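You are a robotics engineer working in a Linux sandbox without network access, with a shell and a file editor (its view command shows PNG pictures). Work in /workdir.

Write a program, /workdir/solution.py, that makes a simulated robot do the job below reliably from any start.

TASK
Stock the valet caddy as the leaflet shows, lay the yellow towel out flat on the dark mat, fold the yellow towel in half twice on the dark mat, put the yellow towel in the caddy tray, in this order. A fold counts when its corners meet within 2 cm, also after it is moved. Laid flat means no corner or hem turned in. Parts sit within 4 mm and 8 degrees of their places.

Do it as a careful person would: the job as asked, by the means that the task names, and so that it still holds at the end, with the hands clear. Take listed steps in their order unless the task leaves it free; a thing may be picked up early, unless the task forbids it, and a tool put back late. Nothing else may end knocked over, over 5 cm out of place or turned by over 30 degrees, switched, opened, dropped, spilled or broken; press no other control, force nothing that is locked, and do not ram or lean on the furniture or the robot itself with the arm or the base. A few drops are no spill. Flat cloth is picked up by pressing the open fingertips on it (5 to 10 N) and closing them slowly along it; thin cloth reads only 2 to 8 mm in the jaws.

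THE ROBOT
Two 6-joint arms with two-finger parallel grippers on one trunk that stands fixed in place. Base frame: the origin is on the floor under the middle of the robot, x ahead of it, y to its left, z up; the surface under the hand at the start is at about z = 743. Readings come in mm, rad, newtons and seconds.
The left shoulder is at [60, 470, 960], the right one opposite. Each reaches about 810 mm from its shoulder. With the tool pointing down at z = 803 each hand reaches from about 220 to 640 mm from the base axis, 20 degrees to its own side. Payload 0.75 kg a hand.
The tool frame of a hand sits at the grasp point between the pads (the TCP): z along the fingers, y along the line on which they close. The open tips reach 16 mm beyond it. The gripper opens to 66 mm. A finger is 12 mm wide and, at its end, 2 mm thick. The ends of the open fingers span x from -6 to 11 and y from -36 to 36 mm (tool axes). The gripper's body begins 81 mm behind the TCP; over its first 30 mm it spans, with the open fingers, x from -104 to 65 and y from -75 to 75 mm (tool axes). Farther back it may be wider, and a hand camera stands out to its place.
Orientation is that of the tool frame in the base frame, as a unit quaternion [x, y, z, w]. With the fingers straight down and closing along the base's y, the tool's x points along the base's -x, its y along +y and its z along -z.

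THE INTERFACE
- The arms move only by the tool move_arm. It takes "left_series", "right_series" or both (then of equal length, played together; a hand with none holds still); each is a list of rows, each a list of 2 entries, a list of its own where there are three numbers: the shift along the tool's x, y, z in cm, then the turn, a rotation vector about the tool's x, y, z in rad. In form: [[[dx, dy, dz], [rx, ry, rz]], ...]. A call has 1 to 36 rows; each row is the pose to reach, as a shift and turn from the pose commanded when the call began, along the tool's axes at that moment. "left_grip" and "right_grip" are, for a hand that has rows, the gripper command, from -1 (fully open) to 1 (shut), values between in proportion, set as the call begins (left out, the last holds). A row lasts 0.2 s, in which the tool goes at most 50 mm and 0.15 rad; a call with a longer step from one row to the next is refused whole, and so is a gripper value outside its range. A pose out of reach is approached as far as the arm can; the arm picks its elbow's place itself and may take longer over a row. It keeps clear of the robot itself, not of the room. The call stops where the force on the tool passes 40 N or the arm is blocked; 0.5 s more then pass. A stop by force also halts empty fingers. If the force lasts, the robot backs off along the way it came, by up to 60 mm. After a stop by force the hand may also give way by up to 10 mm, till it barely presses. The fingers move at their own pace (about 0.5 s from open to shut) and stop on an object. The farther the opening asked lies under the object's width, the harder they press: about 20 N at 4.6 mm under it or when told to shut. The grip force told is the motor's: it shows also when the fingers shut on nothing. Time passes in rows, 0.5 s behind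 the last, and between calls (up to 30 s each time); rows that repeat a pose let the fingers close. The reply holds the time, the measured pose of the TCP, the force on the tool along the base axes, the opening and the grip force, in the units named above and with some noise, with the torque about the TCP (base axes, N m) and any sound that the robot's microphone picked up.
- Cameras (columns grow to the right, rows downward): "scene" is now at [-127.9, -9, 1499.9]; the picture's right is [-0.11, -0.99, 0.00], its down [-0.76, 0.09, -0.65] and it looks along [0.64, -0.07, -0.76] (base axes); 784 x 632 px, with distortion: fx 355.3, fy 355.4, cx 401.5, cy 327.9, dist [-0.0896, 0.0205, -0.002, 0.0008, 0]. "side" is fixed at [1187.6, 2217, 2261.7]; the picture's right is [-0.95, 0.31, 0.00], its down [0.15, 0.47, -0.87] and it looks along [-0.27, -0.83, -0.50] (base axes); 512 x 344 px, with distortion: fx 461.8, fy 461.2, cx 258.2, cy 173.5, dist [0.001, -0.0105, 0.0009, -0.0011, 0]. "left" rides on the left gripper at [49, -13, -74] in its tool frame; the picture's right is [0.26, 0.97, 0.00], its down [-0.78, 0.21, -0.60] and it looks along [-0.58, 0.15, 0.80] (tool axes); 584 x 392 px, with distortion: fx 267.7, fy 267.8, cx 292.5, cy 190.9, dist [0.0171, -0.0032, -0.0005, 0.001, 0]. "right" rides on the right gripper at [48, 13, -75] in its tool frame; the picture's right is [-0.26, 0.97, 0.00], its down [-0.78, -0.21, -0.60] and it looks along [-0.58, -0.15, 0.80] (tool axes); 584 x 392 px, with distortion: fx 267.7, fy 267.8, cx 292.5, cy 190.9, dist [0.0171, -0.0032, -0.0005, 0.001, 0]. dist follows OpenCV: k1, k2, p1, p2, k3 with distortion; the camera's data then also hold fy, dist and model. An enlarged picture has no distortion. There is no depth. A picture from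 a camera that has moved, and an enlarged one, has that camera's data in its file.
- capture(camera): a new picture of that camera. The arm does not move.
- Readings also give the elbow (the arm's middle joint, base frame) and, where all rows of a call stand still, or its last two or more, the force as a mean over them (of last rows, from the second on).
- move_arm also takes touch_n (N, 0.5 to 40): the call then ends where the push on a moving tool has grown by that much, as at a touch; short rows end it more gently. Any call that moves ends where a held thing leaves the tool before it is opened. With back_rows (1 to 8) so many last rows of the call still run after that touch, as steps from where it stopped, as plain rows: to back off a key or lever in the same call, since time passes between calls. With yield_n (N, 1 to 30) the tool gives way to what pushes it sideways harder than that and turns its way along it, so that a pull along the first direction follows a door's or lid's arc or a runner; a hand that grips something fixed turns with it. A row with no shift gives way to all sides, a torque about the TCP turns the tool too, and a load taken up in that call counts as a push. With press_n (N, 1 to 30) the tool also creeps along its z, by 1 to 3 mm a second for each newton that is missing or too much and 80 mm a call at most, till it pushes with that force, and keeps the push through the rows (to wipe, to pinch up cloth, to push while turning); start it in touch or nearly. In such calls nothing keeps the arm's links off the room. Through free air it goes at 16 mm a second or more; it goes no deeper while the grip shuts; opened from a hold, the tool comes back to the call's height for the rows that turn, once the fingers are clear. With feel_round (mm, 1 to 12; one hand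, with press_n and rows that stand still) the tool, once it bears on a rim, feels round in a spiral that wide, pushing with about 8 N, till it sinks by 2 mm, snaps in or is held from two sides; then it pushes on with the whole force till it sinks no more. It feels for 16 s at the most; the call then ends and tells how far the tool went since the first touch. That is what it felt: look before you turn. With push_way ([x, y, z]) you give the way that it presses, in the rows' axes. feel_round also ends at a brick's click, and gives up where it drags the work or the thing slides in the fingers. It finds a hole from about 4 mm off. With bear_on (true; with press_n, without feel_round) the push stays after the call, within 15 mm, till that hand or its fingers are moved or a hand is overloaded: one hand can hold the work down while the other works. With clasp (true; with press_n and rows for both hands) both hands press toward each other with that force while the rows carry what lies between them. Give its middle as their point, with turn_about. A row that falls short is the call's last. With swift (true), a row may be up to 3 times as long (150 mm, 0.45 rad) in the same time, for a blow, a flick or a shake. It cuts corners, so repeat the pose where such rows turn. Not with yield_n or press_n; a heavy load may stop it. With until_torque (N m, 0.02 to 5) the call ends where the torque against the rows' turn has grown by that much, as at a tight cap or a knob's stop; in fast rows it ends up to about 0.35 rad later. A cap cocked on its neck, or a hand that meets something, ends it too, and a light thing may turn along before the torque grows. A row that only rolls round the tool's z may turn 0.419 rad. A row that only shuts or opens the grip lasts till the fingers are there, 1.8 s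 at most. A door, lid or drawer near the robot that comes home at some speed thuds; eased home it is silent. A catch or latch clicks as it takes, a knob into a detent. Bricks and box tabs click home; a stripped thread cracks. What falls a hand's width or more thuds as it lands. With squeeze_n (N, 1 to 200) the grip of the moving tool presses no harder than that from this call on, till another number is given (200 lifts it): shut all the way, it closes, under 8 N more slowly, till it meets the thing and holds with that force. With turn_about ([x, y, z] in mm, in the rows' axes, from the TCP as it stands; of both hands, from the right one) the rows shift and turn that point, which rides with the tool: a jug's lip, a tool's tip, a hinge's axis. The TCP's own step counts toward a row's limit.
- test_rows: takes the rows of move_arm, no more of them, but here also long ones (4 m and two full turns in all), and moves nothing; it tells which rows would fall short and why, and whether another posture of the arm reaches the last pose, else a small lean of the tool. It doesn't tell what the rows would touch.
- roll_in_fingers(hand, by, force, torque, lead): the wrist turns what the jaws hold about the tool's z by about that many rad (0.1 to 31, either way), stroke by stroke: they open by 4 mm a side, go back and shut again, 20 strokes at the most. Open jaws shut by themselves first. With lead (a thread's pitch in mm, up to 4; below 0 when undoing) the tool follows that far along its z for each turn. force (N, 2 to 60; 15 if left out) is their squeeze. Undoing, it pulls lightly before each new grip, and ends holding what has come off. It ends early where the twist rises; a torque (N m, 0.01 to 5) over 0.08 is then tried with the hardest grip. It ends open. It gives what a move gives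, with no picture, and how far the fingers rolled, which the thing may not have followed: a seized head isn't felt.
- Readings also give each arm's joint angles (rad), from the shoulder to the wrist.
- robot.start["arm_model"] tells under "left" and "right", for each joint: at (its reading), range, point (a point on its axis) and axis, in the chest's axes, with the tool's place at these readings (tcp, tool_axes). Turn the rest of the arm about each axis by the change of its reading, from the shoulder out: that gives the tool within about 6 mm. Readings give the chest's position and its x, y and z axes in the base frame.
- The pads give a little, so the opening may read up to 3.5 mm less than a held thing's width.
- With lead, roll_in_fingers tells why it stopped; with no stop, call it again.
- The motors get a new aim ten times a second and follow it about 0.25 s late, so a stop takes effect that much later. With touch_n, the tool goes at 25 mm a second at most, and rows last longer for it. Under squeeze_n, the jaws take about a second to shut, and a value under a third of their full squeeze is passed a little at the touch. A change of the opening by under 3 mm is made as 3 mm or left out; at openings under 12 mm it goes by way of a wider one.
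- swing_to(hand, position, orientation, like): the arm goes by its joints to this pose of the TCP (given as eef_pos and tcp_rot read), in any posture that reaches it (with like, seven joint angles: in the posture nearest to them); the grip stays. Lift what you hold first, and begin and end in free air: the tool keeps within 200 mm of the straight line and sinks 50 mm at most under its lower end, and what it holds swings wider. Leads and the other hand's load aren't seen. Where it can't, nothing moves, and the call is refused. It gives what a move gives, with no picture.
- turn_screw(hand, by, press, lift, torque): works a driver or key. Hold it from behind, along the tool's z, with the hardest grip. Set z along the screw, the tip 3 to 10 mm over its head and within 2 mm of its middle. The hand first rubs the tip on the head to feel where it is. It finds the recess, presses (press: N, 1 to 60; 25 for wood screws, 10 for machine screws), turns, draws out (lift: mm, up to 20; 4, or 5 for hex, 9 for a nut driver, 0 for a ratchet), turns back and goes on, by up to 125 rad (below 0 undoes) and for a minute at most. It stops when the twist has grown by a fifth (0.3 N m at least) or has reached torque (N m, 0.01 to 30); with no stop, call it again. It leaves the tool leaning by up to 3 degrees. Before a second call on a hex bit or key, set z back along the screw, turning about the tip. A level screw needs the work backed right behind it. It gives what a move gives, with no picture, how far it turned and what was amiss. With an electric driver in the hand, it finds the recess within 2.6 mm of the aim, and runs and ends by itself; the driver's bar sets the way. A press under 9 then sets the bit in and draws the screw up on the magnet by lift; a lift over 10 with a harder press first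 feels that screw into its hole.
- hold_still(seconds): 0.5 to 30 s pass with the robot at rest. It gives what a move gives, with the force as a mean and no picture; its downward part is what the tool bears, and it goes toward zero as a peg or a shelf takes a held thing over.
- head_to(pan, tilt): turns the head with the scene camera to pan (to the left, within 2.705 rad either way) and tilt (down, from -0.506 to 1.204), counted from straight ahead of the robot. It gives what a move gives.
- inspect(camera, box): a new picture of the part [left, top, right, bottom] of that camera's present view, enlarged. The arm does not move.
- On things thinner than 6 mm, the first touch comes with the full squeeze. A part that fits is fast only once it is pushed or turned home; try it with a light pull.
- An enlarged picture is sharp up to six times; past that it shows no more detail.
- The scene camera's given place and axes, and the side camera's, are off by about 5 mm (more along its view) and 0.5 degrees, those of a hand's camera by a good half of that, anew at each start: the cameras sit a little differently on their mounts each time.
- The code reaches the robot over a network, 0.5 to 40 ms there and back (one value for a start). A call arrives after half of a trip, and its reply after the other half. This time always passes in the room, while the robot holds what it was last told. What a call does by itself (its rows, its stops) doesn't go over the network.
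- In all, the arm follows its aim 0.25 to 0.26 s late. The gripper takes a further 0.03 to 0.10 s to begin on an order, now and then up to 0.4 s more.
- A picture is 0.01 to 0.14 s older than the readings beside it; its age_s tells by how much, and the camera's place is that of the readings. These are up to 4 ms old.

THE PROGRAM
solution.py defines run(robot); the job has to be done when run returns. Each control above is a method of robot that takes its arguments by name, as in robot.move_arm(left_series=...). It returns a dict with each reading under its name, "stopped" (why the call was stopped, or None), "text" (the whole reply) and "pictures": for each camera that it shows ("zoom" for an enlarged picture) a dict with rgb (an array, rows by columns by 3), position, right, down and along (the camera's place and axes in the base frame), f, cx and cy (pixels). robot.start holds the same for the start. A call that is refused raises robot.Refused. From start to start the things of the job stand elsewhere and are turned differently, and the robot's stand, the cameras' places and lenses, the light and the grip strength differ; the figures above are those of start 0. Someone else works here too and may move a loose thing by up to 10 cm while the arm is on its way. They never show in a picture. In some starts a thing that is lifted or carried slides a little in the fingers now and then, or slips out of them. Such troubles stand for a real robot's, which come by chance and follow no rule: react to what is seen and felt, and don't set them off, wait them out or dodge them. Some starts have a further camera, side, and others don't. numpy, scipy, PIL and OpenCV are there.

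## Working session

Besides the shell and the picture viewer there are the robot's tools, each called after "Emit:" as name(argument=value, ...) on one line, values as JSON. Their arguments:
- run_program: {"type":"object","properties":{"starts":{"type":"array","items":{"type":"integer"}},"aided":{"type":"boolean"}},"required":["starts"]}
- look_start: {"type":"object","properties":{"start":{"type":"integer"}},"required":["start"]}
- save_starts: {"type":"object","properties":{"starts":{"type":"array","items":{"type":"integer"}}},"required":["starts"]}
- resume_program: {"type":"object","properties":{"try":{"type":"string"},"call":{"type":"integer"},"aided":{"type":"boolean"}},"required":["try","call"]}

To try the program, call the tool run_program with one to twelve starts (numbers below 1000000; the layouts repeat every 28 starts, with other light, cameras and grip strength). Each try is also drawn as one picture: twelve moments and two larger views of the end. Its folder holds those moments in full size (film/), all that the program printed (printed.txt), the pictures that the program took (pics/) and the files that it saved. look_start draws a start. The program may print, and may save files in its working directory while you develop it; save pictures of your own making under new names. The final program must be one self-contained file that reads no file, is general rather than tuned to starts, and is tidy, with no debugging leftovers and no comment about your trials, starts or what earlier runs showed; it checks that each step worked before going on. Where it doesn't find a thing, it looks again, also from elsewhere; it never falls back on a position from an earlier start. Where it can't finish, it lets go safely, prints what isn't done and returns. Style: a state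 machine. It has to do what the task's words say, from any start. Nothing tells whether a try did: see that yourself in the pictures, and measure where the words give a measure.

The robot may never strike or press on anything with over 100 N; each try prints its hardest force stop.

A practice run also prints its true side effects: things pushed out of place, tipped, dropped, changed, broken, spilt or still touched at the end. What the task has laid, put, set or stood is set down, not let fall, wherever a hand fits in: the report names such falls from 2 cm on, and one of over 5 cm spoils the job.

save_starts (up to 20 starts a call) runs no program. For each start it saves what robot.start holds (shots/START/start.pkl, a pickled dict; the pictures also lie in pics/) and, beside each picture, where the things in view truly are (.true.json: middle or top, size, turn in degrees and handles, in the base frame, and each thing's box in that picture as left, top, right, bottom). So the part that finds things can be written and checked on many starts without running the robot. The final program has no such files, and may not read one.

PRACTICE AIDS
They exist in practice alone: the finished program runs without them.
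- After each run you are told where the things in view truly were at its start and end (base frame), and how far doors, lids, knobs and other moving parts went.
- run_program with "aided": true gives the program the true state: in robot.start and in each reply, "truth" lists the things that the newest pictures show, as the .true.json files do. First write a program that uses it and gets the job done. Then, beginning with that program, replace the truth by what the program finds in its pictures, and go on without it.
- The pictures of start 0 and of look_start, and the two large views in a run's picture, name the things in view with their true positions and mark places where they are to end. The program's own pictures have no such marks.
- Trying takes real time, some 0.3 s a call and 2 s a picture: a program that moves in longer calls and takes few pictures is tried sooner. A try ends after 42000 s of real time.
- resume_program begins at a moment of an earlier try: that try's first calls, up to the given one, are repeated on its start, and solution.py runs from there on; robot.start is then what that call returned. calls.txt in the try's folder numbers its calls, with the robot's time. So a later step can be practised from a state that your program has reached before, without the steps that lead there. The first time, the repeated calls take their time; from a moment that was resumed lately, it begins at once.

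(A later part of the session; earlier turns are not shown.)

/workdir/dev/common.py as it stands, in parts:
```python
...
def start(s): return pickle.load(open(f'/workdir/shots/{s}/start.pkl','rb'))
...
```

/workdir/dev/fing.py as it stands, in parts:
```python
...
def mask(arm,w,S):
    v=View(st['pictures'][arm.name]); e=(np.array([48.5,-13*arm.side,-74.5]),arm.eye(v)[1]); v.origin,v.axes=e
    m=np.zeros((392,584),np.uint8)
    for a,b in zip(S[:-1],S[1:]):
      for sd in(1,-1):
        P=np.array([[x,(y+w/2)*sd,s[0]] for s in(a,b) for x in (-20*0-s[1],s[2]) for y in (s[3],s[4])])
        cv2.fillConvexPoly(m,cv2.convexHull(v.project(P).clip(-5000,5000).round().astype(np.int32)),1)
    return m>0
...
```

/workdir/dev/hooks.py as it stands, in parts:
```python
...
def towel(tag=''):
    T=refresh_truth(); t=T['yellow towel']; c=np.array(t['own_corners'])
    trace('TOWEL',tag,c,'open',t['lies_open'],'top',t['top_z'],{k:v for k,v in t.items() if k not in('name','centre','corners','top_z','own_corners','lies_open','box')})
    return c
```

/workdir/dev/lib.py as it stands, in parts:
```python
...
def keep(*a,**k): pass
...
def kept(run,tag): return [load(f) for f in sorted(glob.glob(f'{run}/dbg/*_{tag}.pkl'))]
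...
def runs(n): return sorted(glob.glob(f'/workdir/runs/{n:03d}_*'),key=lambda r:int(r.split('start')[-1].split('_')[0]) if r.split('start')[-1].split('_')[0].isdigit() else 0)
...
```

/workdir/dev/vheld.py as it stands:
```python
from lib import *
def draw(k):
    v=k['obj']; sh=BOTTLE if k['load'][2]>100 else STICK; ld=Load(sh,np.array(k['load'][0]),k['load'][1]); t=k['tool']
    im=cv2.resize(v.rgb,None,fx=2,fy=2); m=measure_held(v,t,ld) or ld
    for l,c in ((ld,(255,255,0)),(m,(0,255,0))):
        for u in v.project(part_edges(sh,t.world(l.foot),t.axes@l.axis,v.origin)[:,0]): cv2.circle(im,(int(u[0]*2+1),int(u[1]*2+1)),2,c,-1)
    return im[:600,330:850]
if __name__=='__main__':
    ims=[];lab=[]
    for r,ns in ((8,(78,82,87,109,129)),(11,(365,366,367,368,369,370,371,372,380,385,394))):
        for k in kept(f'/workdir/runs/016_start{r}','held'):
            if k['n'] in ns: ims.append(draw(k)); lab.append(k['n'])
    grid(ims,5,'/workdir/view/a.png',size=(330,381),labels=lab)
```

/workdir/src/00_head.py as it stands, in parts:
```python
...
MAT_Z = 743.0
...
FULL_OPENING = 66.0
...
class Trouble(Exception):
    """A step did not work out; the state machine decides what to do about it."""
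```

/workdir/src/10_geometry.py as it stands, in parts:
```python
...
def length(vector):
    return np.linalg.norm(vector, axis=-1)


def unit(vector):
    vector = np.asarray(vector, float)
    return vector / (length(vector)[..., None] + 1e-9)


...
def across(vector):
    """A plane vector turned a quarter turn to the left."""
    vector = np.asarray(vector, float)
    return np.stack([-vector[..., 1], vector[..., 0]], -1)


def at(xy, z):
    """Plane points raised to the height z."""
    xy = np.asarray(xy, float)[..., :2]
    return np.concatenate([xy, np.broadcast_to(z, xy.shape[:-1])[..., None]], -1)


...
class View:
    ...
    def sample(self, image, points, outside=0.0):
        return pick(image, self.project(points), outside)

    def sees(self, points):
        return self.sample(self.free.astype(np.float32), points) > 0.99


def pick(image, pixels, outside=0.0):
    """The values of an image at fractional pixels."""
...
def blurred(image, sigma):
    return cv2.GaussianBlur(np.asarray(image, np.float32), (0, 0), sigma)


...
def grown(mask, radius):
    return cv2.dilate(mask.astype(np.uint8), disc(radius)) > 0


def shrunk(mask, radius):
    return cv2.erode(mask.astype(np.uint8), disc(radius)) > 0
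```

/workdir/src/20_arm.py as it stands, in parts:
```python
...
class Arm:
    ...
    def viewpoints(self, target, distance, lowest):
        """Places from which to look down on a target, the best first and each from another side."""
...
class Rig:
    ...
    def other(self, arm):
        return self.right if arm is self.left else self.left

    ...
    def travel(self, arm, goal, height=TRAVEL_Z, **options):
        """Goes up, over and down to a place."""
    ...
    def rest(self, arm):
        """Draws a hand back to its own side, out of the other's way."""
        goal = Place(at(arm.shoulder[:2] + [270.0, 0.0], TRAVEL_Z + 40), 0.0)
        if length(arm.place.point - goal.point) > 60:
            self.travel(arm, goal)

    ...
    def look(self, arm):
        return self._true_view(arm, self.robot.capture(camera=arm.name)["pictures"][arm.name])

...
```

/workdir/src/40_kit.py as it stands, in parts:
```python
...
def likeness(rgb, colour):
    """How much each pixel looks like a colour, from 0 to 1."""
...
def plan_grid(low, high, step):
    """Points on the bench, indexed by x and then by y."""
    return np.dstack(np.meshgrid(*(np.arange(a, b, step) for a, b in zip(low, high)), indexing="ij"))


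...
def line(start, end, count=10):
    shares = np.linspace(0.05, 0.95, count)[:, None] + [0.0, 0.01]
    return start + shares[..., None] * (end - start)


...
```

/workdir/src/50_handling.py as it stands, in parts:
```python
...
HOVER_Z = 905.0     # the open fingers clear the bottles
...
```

View /workdir/view/a.png

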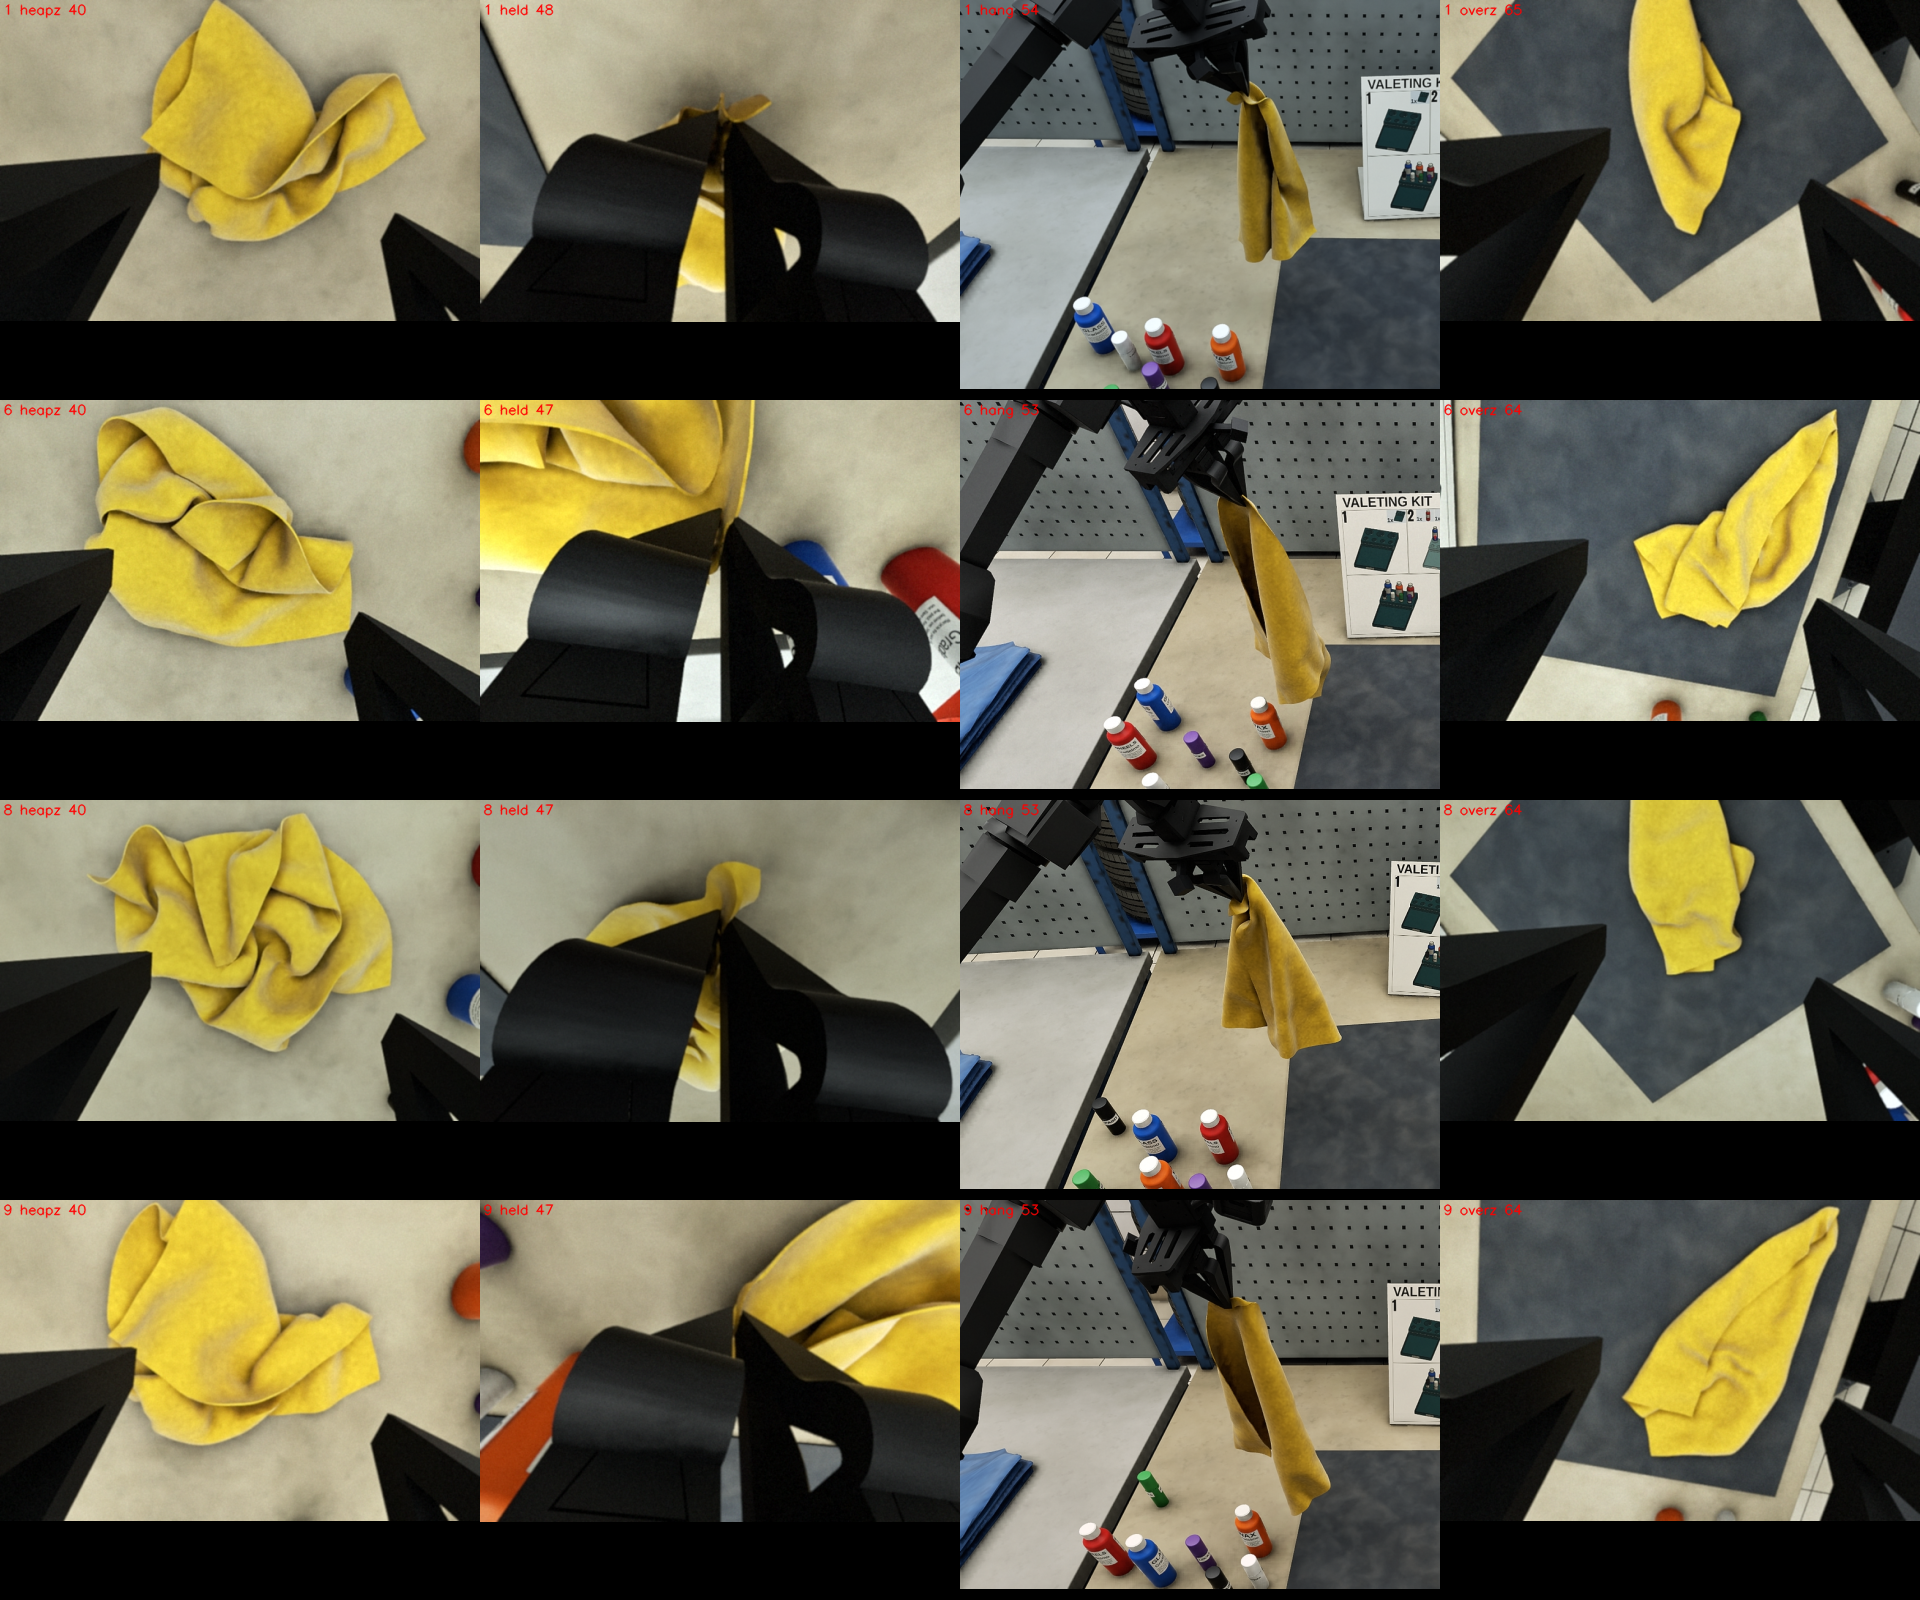

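```bash
cd /workdir && cat > src/60_towel.py <<'E'
# ---------------------------------------------------------------- seeing the towel

SIDE = 285.0
CLOTH_Z = MAT_Z + 1.5


@dataclass
class Corner:
    """A point of the towel's outline, the ways of its two edges, how far these run straight,
    and how little it looks like a single square corner lying flat."""
    point: np.ndarray
    ways: np.ndarray
    runs: np.ndarray
    flaw: float

    @property
    def inward(self):
        return unit(self.ways.sum(0))


def fit_line(points):
    """A point on the line through some points, and its way from the first to the last."""
    middle = points.mean(0)
    way = np.linalg.svd(points - middle, full_matrices=False)[2][0]
    return middle, way * np.sign(way @ (points[-1] - points[0]))


def crossing(first, second):
    (a, u), (b, v) = first, second
    return a + u * ((b - a) @ across(v)) / (u @ across(v) + 1e-9)


class Outline:
    """The towel from above, pieced together from views, on a grid of 1 mm around a point."""

    def __init__(self, views, around, reach=420):
        self.views = views
        self.low = np.round(around[:2]) - reach
        grid = at(plan_grid(self.low, self.low + 2 * reach, 1.0), CLOTH_Z)
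        total, weights = np.zeros(grid.shape[:2] + (2,)), np.zeros(grid.shape[:2])
        for view in views:
            rays = grid - view.origin
            steep = -unit(rays)[..., 2]
            weight = view.sees(grid) * (steep > 0.6) * (400 * steep / length(rays)) ** 6
            layers = np.dstack([likeness(view.rgb, "yellow"), view.rgb[..., 0] / towel_red(view)])
            total += weight[..., None] * view.sample(layers, grid)
            weights += weight
        yellow, self.shade = np.moveaxis(total / (weights[..., None] + 1e-9), -1, 0)
        self.seen = weights > 0
        labels, count = ndimage.label(grown(shrunk(blurred(yellow, 1.0) > 0.5, 2), 4))
        sizes = np.bincount(labels.ravel(), minlength=2)[1:]
        self.mask = ndimage.binary_fill_holes((labels == sizes.argmax() + 1) & (blurred(yellow, 1.0) > 0.5))
        self.area = float(self.mask.sum())
        self.border = np.zeros((0, 2))
        if self.area > 1000:
            contours = cv2.findContours(self.mask.astype(np.uint8), cv2.RETR_EXTERNAL, cv2.CHAIN_APPROX_NONE)[0]
            points = ndimage.gaussian_filter1d(max(contours, key=len)[:, 0, ::-1].astype(float), 1.5, axis=0, mode="wrap")
            run = np.r_[0, np.cumsum(length(np.diff(points, axis=0)))]
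            self.border = self.low + np.stack([np.interp(np.arange(run[-1]), run, c) for c in points.T], -1)

    def value(self, image, points):
        return pick(image, (np.asarray(points)[..., :2] - self.low)[..., ::-1])

    @property
    def middle(self):
        return self.low + np.argwhere(self.mask).mean(0)

    def cut_off(self):
        """The points of the border beyond which nothing was seen."""
        return self.border[self.value(grown(~self.seen, 6), self.border) > 0.5]

    def corners(self):
        """The outline's points, the most like a flat corner first."""
        border = self.border
        before, after = (unit(np.roll(border, k, 0) - border) for k in (22, -22))
        sharp = (before * after).sum(1) - 2 * (self.value(self.mask, border + 8 * unit(before + after)) < 0.5)
        peaks = np.nonzero((sharp == ndimage.maximum_filter1d(sharp, 41, mode="wrap")) & (sharp > -0.7))[0]
        creases = length(np.dstack(np.gradient(blurred(self.shade, 1.5)))) * shrunk(self.mask, 6)
        found = []
        for peak in peaks:
            arms = [border[(peak + sign * np.arange(5, int(SIDE) + 20)) % len(border)] for sign in (1, -1)]
            lines = [fit_line(arm[:35]) for arm in arms]
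            ways = np.array([way for _, way in lines])
            point = crossing(*lines)
            blunt = length(point - border[peak])
            if blunt > 25:
                point = border[peak]
            sector = point + np.linspace(0, 45, 23)[:, None, None] * unit(np.linspace(*ways, 15))
            crease = np.percentile(self.value(creases, sector), 95)
            unseen = self.value(grown(~self.seen, 6), sector).max()
            parts = [abs(ways[0] @ ways[1]) / 0.25, max(blunt - 2.5, 0) / 3, crease / 0.012, 9 * unseen]
            found.append(Corner(point, ways, np.array([straight_run(point, arm) for arm in arms]), float(length(parts))))
            found[-1].parts = parts  # dev
        return sorted(found, key=lambda corner: corner.flaw)


def straight_run(start, points):
    """How far a row of points keeps to a straight line from its start."""
    for count in range(len(points), 10, -5):
        offsets = points[:count] - start
        if np.abs(offsets @ across(unit(offsets[-1]))).max() < 2 + 0.03 * count:
            return float(length(offsets[-1]))
    return 0.0


def towel_red(view):
    """The red of the towel where it is well lit."""
    reds = view.rgb[..., 0][likeness(view.rgb, "yellow") > 0.5]
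    return float(np.percentile(reds, 70)) if len(reds) > 50 else 200.0


def scan(rig, arms, around, distance=430.0):
    """Looks down on the towel near a point till its whole outline has been seen."""
    views, target, used = [], np.array(around[:2], float), Counter()
    for _ in range(6):
        arm = min(arms, key=lambda arm: length(target - arm.shoulder[:2]))
        places = arm.viewpoints(at(target, CLOTH_Z), distance, HOVER_Z + 40)
        if not places:
            break
        if rig.other(arm) in arms:
            rig.rest(rig.other(arm))
        key = tuple(np.round(target / 80))
        rig.travel(arm, places[used[key] % len(places)], height=HOVER_Z + 40, opening=FULL_OPENING, pause=2)
        used[key] += 1
        views.append(rig.look(arm))
        outline = Outline(views, around)
        gaps = outline.cut_off()
        if len(gaps) == 0:
            keep('scan', views, around=around)  # dev
            return outline
        farthest = gaps[length(gaps - outline.middle).argmax()]
        target = gaps[length(gaps - farthest) < 120].mean(0)
    keep('scan', views, around=around)  # dev
    raise Trouble("the towel is not to be seen whole")


E
cat > dev/vout.py <<'E'
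from lib import *
def ortho(views,low,n,z=744.5):
    g=at(plan_grid(low,low+n,1.0),z); tot=np.zeros(g.shape); W=np.zeros(g.shape[:2])
    for v in views:
        r=g-v.origin; st=-unit(r)[...,2]; w=v.sees(g)*(st>0.6)*(400*st/length(r))**12
        tot+=w[...,None]*v.sample(v.rgb,g); W+=w
    return (tot/(W[...,None]+1e-30)).astype(np.uint8)
def draw(views,around,tr=None,n=520,marks=True):
    o=Outline(views,np.array(around,float)); 
    c=(o.border.min(0)+o.border.max(0))/2 if len(o.border) else np.array(around[:2],float)
    low=np.round(c)-n//2; im=np.ascontiguousarray(ortho(views,low,n)[::-1,::-1])
    px=lambda p:(int(round(n-1-(p[1]-low[1]))),int(round(n-1-(p[0]-low[0]))))
    if marks and len(o.border):
        for p in o.border[::4]: cv2.circle(im,px(p),0,(255,0,0),-1)
        for k in o.corners()[:6]:
            for w,r in zip(k.ways,k.runs): cv2.line(im,px(k.point),px(k.point+w*20),(0,0,255),1)
            cv2.putText(im,'%.1f'%k.flaw,px(k.point-k.inward*22+[-5,12]),0,0.5,(0,255,255),1,cv2.LINE_AA)
    if tr is not None:
        for i,p in enumerate(tr['yellow towel']['own_corners']): cv2.circle(im,px(p),4,(255,0,255),1); cv2.putText(im,'%d:%d'%(i,p[2]-743),px(np.array(p)+[8,-8,0]),0,0.4,(255,255,255),1,cv2.LINE_AA)
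    return im,o
if __name__=='__main__':
    n=int(sys.argv[1]); cols=int(sys.argv[2]); sz=int(sys.argv[3]); sel=sys.argv[4].split(',') if len(sys.argv)>4 and sys.argv[4]!='all' else None; which=list(map(int,sys.argv[5].split(','))) if len(sys.argv)>5 else None
    ims=[];lab=[]
    for r in runs(n):
        s=r.split('start')[-1]
        if sel and s not in sel: continue
        ks=kept(r,'scan')
        for i,k in enumerate(ks):
            if which and i not in which and i-len(ks) not in which: continue
            im,o=draw(k['obj'],k['around'],k['truth'] if 'yellow towel' in k['truth'] else None); ims.append(im); lab.append(f"{s} #{i} n{k['n']} v{len(k['obj'])} a{o.area/SIDE**2:.2f}")
    grid(ims,cols,'/workdir/view/a.png',size=(sz,sz),labels=lab)
E
cd dev && python3 - <<'E'
from vout import *
import time
ims=[]
for r in runs(18):
    for tag in('heap','over'):
        for k in kept(r,tag):
            t=time.time(); im,o=draw([k['obj']],k['truth']['yellow towel']['centre'],k['truth'],n=400); ims.append(im)
            print(r[-7:],tag,round(time.time()-t,1),[(np.round(c.parts,1).tolist(),c.runs.round().tolist()) for c in o.corners()[:2]])
grid(ims,5,'/workdir/view/a.png')
E
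```

```text
_start0 heap 0.3 [([0.7, 0.4, 1.6, 9.0], [40.0, 55.0]), ([0.7, 0.4, 3.2, 9.0], [85.0, 60.0])]
_start1 heap 0.2 [([0.3, 0.0, 0.8, 0.0], [59.0, 161.0]), ([1.7, 0.0, 1.8, 0.0], [44.0, 59.0])]
_start1 over 0.2 [([1.2, 1.8, 0.8, 0.0], [174.0, 37.0]), ([0.6, 0.0, 0.4, 9.0], [119.0, 61.0])]
_start2 heap 0.2 [([0.1, 0.6, 0.6, 0.0], [80.0, 131.0]), ([0.2, 0.4, 2.4, 0.0], [58.0, 77.0])]
_start6 heap 0.2 [([1.1, 0.0, 1.3, 0.0], [48.0, 58.0]), ([0.8, 0.8, 3.8, 0.0], [74.0, 56.0])]
_start6 over 0.2 [([0.2, 0.3, 0.6, 0.0], [99.0, 94.0]), ([0.7, 0.0, 1.1, 0.0], [52.0, 42.0])]
_start8 heap 0.2 [([0.2, 0.2, 0.9, 0.0], [56.0, 54.0]), ([1.0, 0.2, 3.5, 0.0], [47.0, 35.0])]
_start8 over 0.2 [([0.6, 0.0, 0.7, 0.0], [58.0, 131.0]), ([0.9, 0.2, 1.6, 0.0], [39.0, 40.0])]
_start9 heap 0.2 [([0.4, 0.0, 0.8, 0.0], [55.0, 65.0]), ([0.0, 2.2, 0.9, 0.0], [38.0, 67.0])]
_start9 over 0.2 [([0.4, 0.6, 1.0, 0.0], [113.0, 56.0]), ([1.1, 0.0, 1.8, 0.0], [44.0, 124.0])]
```

View /workdir/view/a.png

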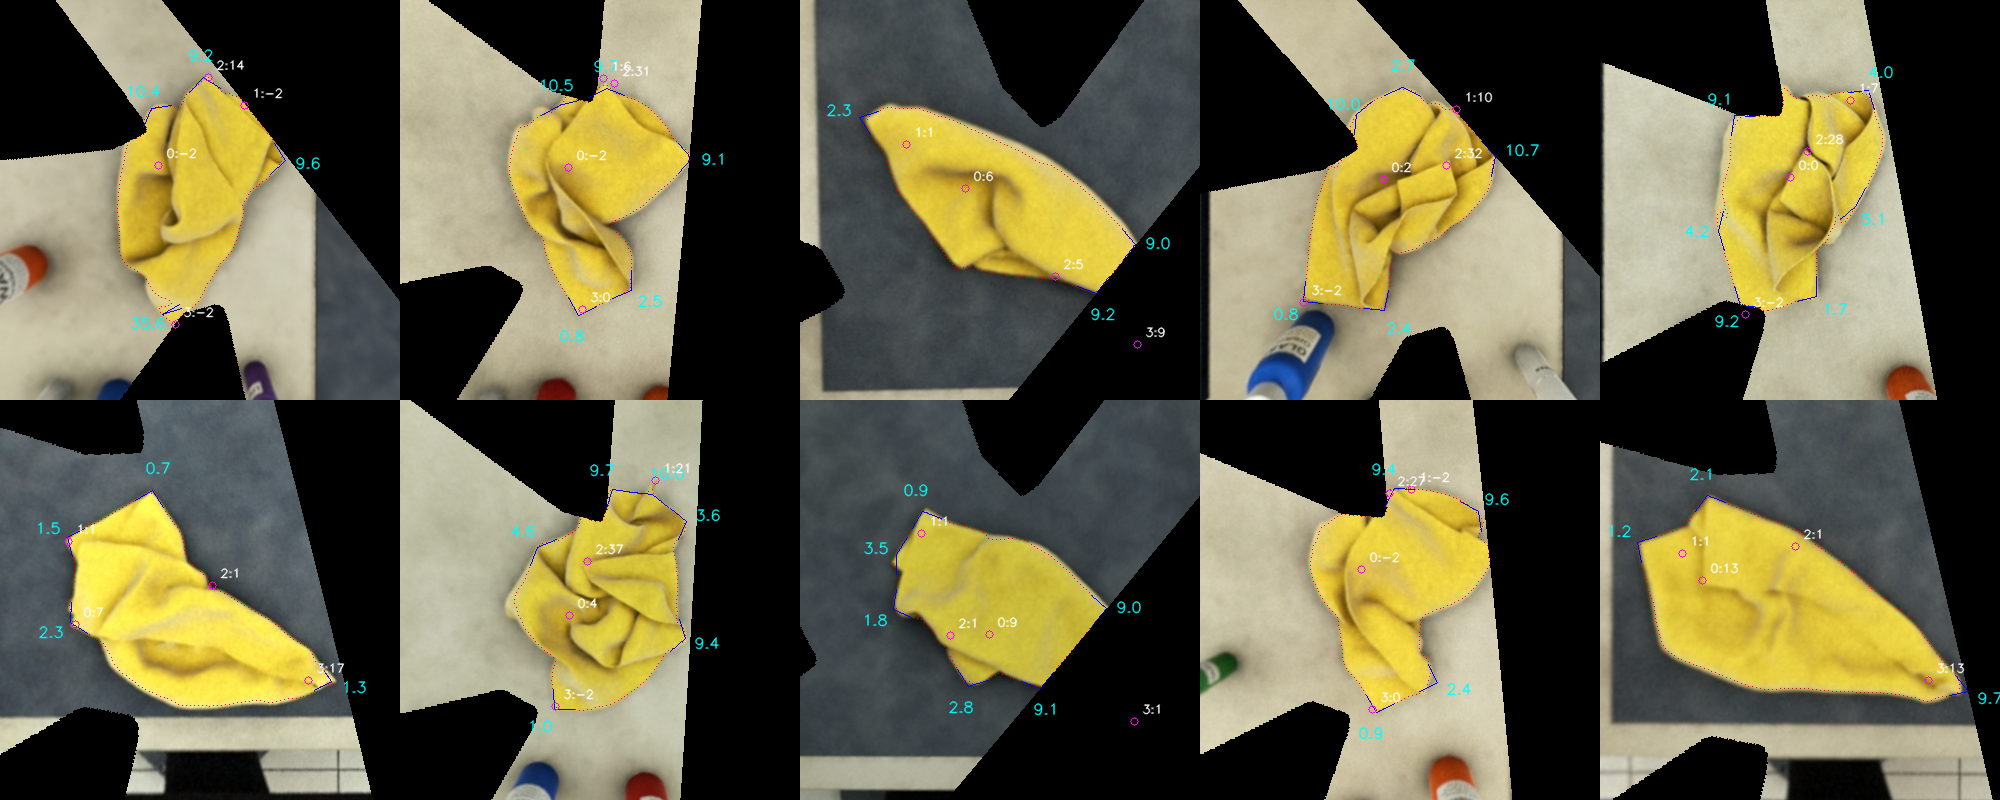

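```bash
cd /workdir && for r in 8 11 13; do echo == $r; grep -E "RESULT|enter|TROUBLE|held|seen" runs/016_start$r/log.txt | cut -c1-110 | sed 's/\[0\.[0-9][0-9],0\.[0-9][0-9],0.*$//' | head -70 | awk '{$2="";$3="";print}'; done 2>/dev/null | head -150
```

```text
== 8
[54   red seen 0.84 [0.0,0.0] [3.6,0.59,0.0]
[59   held [-0.11,-1.66,0.74,0.94] 0 0.49
[63   held [0.1,-0.25,-0.27,1.63] 0 0.51
[72   red seen 0.88 [-3.0,0.0] [-0.61,-0.31,0.0]
[78   held [-7.5,-1.2,-1.0,0.5] 0 0.49
[82   held [-0.11,0.14,-0.3,-0.41] 0 0.48
[85   enter False [3.91,1.46,-2.79] [1.7,1.1,12.3]
[87   held [1.61,-3.85,-0.04,0.52] 0 0.49
[94   enter True [3.47,0.29,-3.1] [0.5,1.4,5.3]
[96   held [1.49,-1.95,-0.07,0.35] 0 0.47
[100   enter False [1.73,1.34,-3.14] [0.0,1.4,11.2]
[102   held [1.2,-1.85,0.06,-0.11] 0 0.48
[107   enter False [4.21,1.23,-2.87] [2.1,-1.2,12.1]
[109   held [0.7,-1.9,-0.36,0.29] 0 0.46
[116   enter True [5.3,1.9,-3.2] [-0.1,0.7,5.2]
[118   held [0.71,-2.21,-0.03,0.06] 0 0.43
[121   enter False [3.97,2.21,-2.96] [0.9,-0.4,11.9]
[123   held [0.6,-1.06,-0.2,0.18] 0 0.40
[127   enter False [3.48,0.82,-2.87] [-0.9,-0.9,10.4]
[129   held [0.19,-0.46,0.33,-0.29] 0 0.41
[134   enter False [1.94,0.85,-2.54] [-4.0,-2.3,12.0]
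[135   TROUBLE the wheel cleaner bottle does not go into its hole
[138   held [0.71,-1.66,0.27,0.47] 0 0.41
[160   red seen 0.82 [-3.0,-3.0] [-0.75,-2.1,0.0]
[165   held [0.08,-1.6,-0.77,0.59] 0 0.54
[169   held [-0.3,-0.4,0.07,-0.7] 0 0.55
[173   enter False [-0.4,1.1,-7.6] [1.0,-0.2,2.3]
[179   RESULT red [67.7,127.3] 808.00 0 [418.00,-484.00,760.00]
[182   orange seen 0.85 [-6.0,-6.0] [-2.85,-1.64,0.0]
[187   held [-0.1,-2.0,1.17,0.88] 0 0.42
[191   held [-0.3,0.0,-0.37,2.57] 0 0.59
[200   orange seen 0.77 [-3.0,-3.0] [-0.61,-1.65,0.0]
[206   held [-0.1,-1.4,-0.97,-0.11] 0 0.53
[210   held [-0.1,-0.1,0.1,0.06] 0 0.60
[214   enter False [1.1,0.6,-8.3] [0.1,-0.4,1.9]
[220   RESULT orange [-0.7,128.2] 808.00 0 [418.00,-484.00,760.00]
[223   blue seen 0.80 [-3.0,0.0] [-1.2,0.45,0.0]
[229   held [-0.4,-2.45,1.0,1.34] 0 0.50
[233   held
[242   blue seen 0.82 [-6.0,-3.0] [-1.79,-1.2,0.0]
[249   held [-0.3,-2.25,-0.84,-1.05] 6 0.57
[253   held [0.0,0.35,0.37,4.03] 0 0.50
[260   enter False [-0.3,-0.2,-9.1] [1.3,0.2,1.6]
[266   RESULT blue [-68.7,126.8] 808.00 0 [418.00,-484.00,760.00]
[269   white seen 0.72 [0.0,-3.0] [0.45,-2.41,0.0]
[275   held [0.8,2.8,0.2,3.09] -6 0.32
[278   held [0.6,0.8,-0.06,-0.17] 0 0.78
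[289   white seen 0.64 [0.0,-3.0] [-0.31,-1.06,0.0]
[295   held [0.7,1.05,-0.04,-2.21] 0 0.48
[299   held [0.9,2.89,0.87,3.56] -6 0.59
[302   enter False [0.5,-0.1,-9.1] [1.1,-1.8,4.2]
[308   RESULT white [-26.3,67.9] 790.00 0 [418.00,-484.00,760.00]
[311   purple seen 0.72 [-3.0,0.0] [0.91,-0.45,0.0]
[316   held [-0.5,-0.74,0.87,-0.59] 0 0.64
[320   held [0.19,-1.41,0.17,2.58] 0 0.32
[329   purple seen 0.63 [0.0,-3.0] [-1.04,-1.36,0.0]
[335   held [-0.08,-2.76,-0.8,-4.6] 6 0.28
[339   held [1.5,1.24,0.47,-0.41] 0 0.38
[346   enter False [-1.1,0.0,-8.7] [0.4,-0.3,4.0]
[352   RESULT purple [76.6,67.5] 790.00 0 [418.00,-484.00,760.00]
[355   green seen 0.68 [-3.0,0.0]
[360   held [0.9,1.35,0.04,-0.53] 0 0.53
[364   held [-7.9,3.5,-0.3,2.9] 24 0.40
[373   green seen 0.64 [0.0,3.0] [-1.21,3.45,0.0]
[378   held [-6.2,3.6,0.6,2.3] 24 0.38
[382   held [-0.5,0.35,-0.23,-0.17] 0 0.50
[385   enter False [0.7,0.3,-9.3] [0.2,-0.5,3.5]
[391   RESULT green [25.6,67.6] 790.00 0 [418.00,-484.00,760.00]
[394   black seen 0.66 [6.0,3.0] [3.89,3.9,0.0]
[399   held [0.2,-2.3,1.0,2.39] 0 0.86
== 11
[54   orange seen 0.88 [0.0,0.0] [0.31,-4.5,0.0]
[59   held [-0.7,-2.15,1.0,0.7] 0 0.33
[63   held [1.5,-1.3,-1.96,-0.06] 30 0.46
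[72   orange seen 0.92 [0.0,-3.0] [1.8,0.01,0.0]
[77   held [-0.49,-1.7,-0.13,-0.24] 0 0.62
[81   held [0.4,-0.16,0.37,0.47] 0 0.70
[86   enter False [-0.6,0.3,-9.9] [0.1,1.0,1.0]
[92   RESULT orange [0.5,128.1] 808.00 0 [420.00,-424.00,760.00]
[95   red seen 0.90 [-3.0,0.0] [1.64,-0.45,0.0]
[100   held [-1.39,-2.3,0.53,1.11] 0 0.52
[104   held [0.79,0.0,-0.53,0.53] 0 0.54
[113   red seen 0.84 [0.0,0.0] [0.59,1.8,0.0]
[118   held [-0.4,-0.8,0.26,-0.6] 0 0.49
[122   held [0.0,-0.5,-0.26,0.46] 0 0.82
[125   enter False [-0.6,-0.1,-8.8] [0.0,-0.8,1.0]
[131   RESULT red [67.5,127.7] 808.00 0 [420.00,-424.00,760.00]
[134   blue seen 0.76 [0.0,-6.0] [-0.45,-2.99,0.0]
[140   held [-1.0,-2.59,0.63,1.22] 0 0.49
[144   held [0.2,0.1,-0.1,0.23] 0 0.57
[153   blue seen 0.79 [-3.0,0.0] [-0.59,1.66,0.0]
[159   held [-0.3,-1.75,0.07,0.06] 0 0.61
[163   held [0.19,0.0,-0.27,0.53] 0 0.75
[168   enter False [0.4,1.1,-9.0] [1.7,0.8,1.6]
[174   RESULT blue [-68.6,126.5] 808.00 0 [420.00,-424.00,760.00]
[177   white seen 0.74 [-3.0,-3.0] [-3.59,-4.35,0.0]
[183   held [0.49,1.94,-0.03,3.16] -6 0.39
[186   held [0.19,0.75,-0.4,-0.58] 0 0.72
[197   white seen 0.70 [0.0,-0.0] [-0.47,1.35,0.0]
[202   held [0.7,2.09,0.96,2.86] -6 0.58
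[206   held [1.5,1.34,0.74,0.93] -6 0.68
[209   enter False [1.1,-1.3,-9.1] [1.6,-1.1,4.0]
[214   held [0.4,2.49,0.57,3.28] -6 0.82
[221   enter False [-0.7,-0.8,-7.6] [2.3,-4.2,3.8]
[226   held [0.2,0.21,-0.73,3.55] 0 0.85
[230   enter False [-0.4,-0.9,-8.0] [1.5,-1.4,3.6]
[235   held [0.2,-0.01,0.16,0.06] 0 0.86
[238   enter False [0.2,-2.4,-7.6] [2.2,-2.0,4.9]
[243   held [-0.1,-3.4,-0.7,2.86] 0 0.80
[246   enter False [0.4,-0.4,-9.6] [2.8,0.7,4.4]
[252   RESULT white [-26.6,68.0] 790.00 0 [420.00,-424.00,760.00]
[255   purple seen 0.74 [-6.0,-3.0] [-2.4,-1.51,0.0]
[260   held [0.9,1.85,-0.36,-0.7] 0 0.62
[264   held [0.4,-0.9,0.56,0.59] 0 0.32
[273   purple seen 0.63 [0.0,0.0] [0.45,0.0,0.0]
[278   held
[282   held [-0.11,-0.35,0.16,-0.05] 0 0.59
[289   enter False [0.4,-0.4,-8.0] [1.8,1.0,2.8]
[295   RESULT purple [75.4,68.4] 790.00 0 [420.00,-424.00,760.00]
[298   green seen 0.67 [-3.0,0.0] [-1.65,0.0,0.0]
[304   held [0.0,-2.7,0.64,-3.91] 6 0.63
[308   held [0.5,2.41,-0.37,-1.41] 0 0.40
[317   green seen 0.65 [0.0,-0.0] [-0.45,1.21,0.0]
[323   held [-0.59,-1.2,0.3,-0.35] 0 0.40
[327   held [0.3,0.3,0.16,-0.18] 0 0.70
[334   enter False [-1.1,-0.7,-9.7] [1.9,0.1,3.4]
[340   RESULT green [26.4,68.1] 790.00 0 [420.00,-424.00,760.00]
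[343   black seen 0.65 [3.0,6.0] [-0.29,4.65,0.0]
[348   held [-0.11,-2.81,0.07,2.23] 0 0.89
[352   held [0.3,2.61,-0.0,4.07] -6 0.83
[361   black seen 0.62 [-9.0,-9.0] [-5.5,-5.2,0.0]
[367   held [-6.0,-3.5,-1.1,-0.4] -6 0.45
[371   held [6.3,-2.5,2.5,2.8] 0 0.93
[378   enter True [1.39,-0.09,1.38] [2.0,0.0,2.6]
[380   held [8.0,2.6,0.3,2.0] -6 0.65
[383   enter True [1.55,0.64,4.43] [-0.9,0.0,0.6]
[385   held [3.5,3.7,0.93,3.32] 18 0.46
[389   enter False [0.6,0.9,-9.4] [0.9,0.6,2.9]
[394   held [4.9,-3.55,0.0,-2.21] 18 0.50
[397   ! move_arm stopped in row 3 (right hand): the held thing left the tool; the commanded pose
[397   enter True [0.6,-0.2,-8.2] [1.5,0.9,1.1]
== 13
[62   orange seen 0.89 [-3.0,3.0] [-0.46,0.44,0.0]
[67   held [-2.3,-2.05,-1.0,1.52] 0 0.43
[71   held [-0.2,-0.45,0.2,-0.12] 0 0.55
[80   orange seen 0.89 [3.0,0.0] [2.69,2.39,0.0]
[86   held [0.5,-1.4,-1.2,0.0] 0 0.64
[90   held [1.01,2.7,0.67,2.8] -6 0.54
[93   enter False [-0.9,-0.3,-9.0] [1.4,0.1,2.8]
```

```bash
cd /workdir/dev && python3 vheld.py
```

```text
(no output)
```

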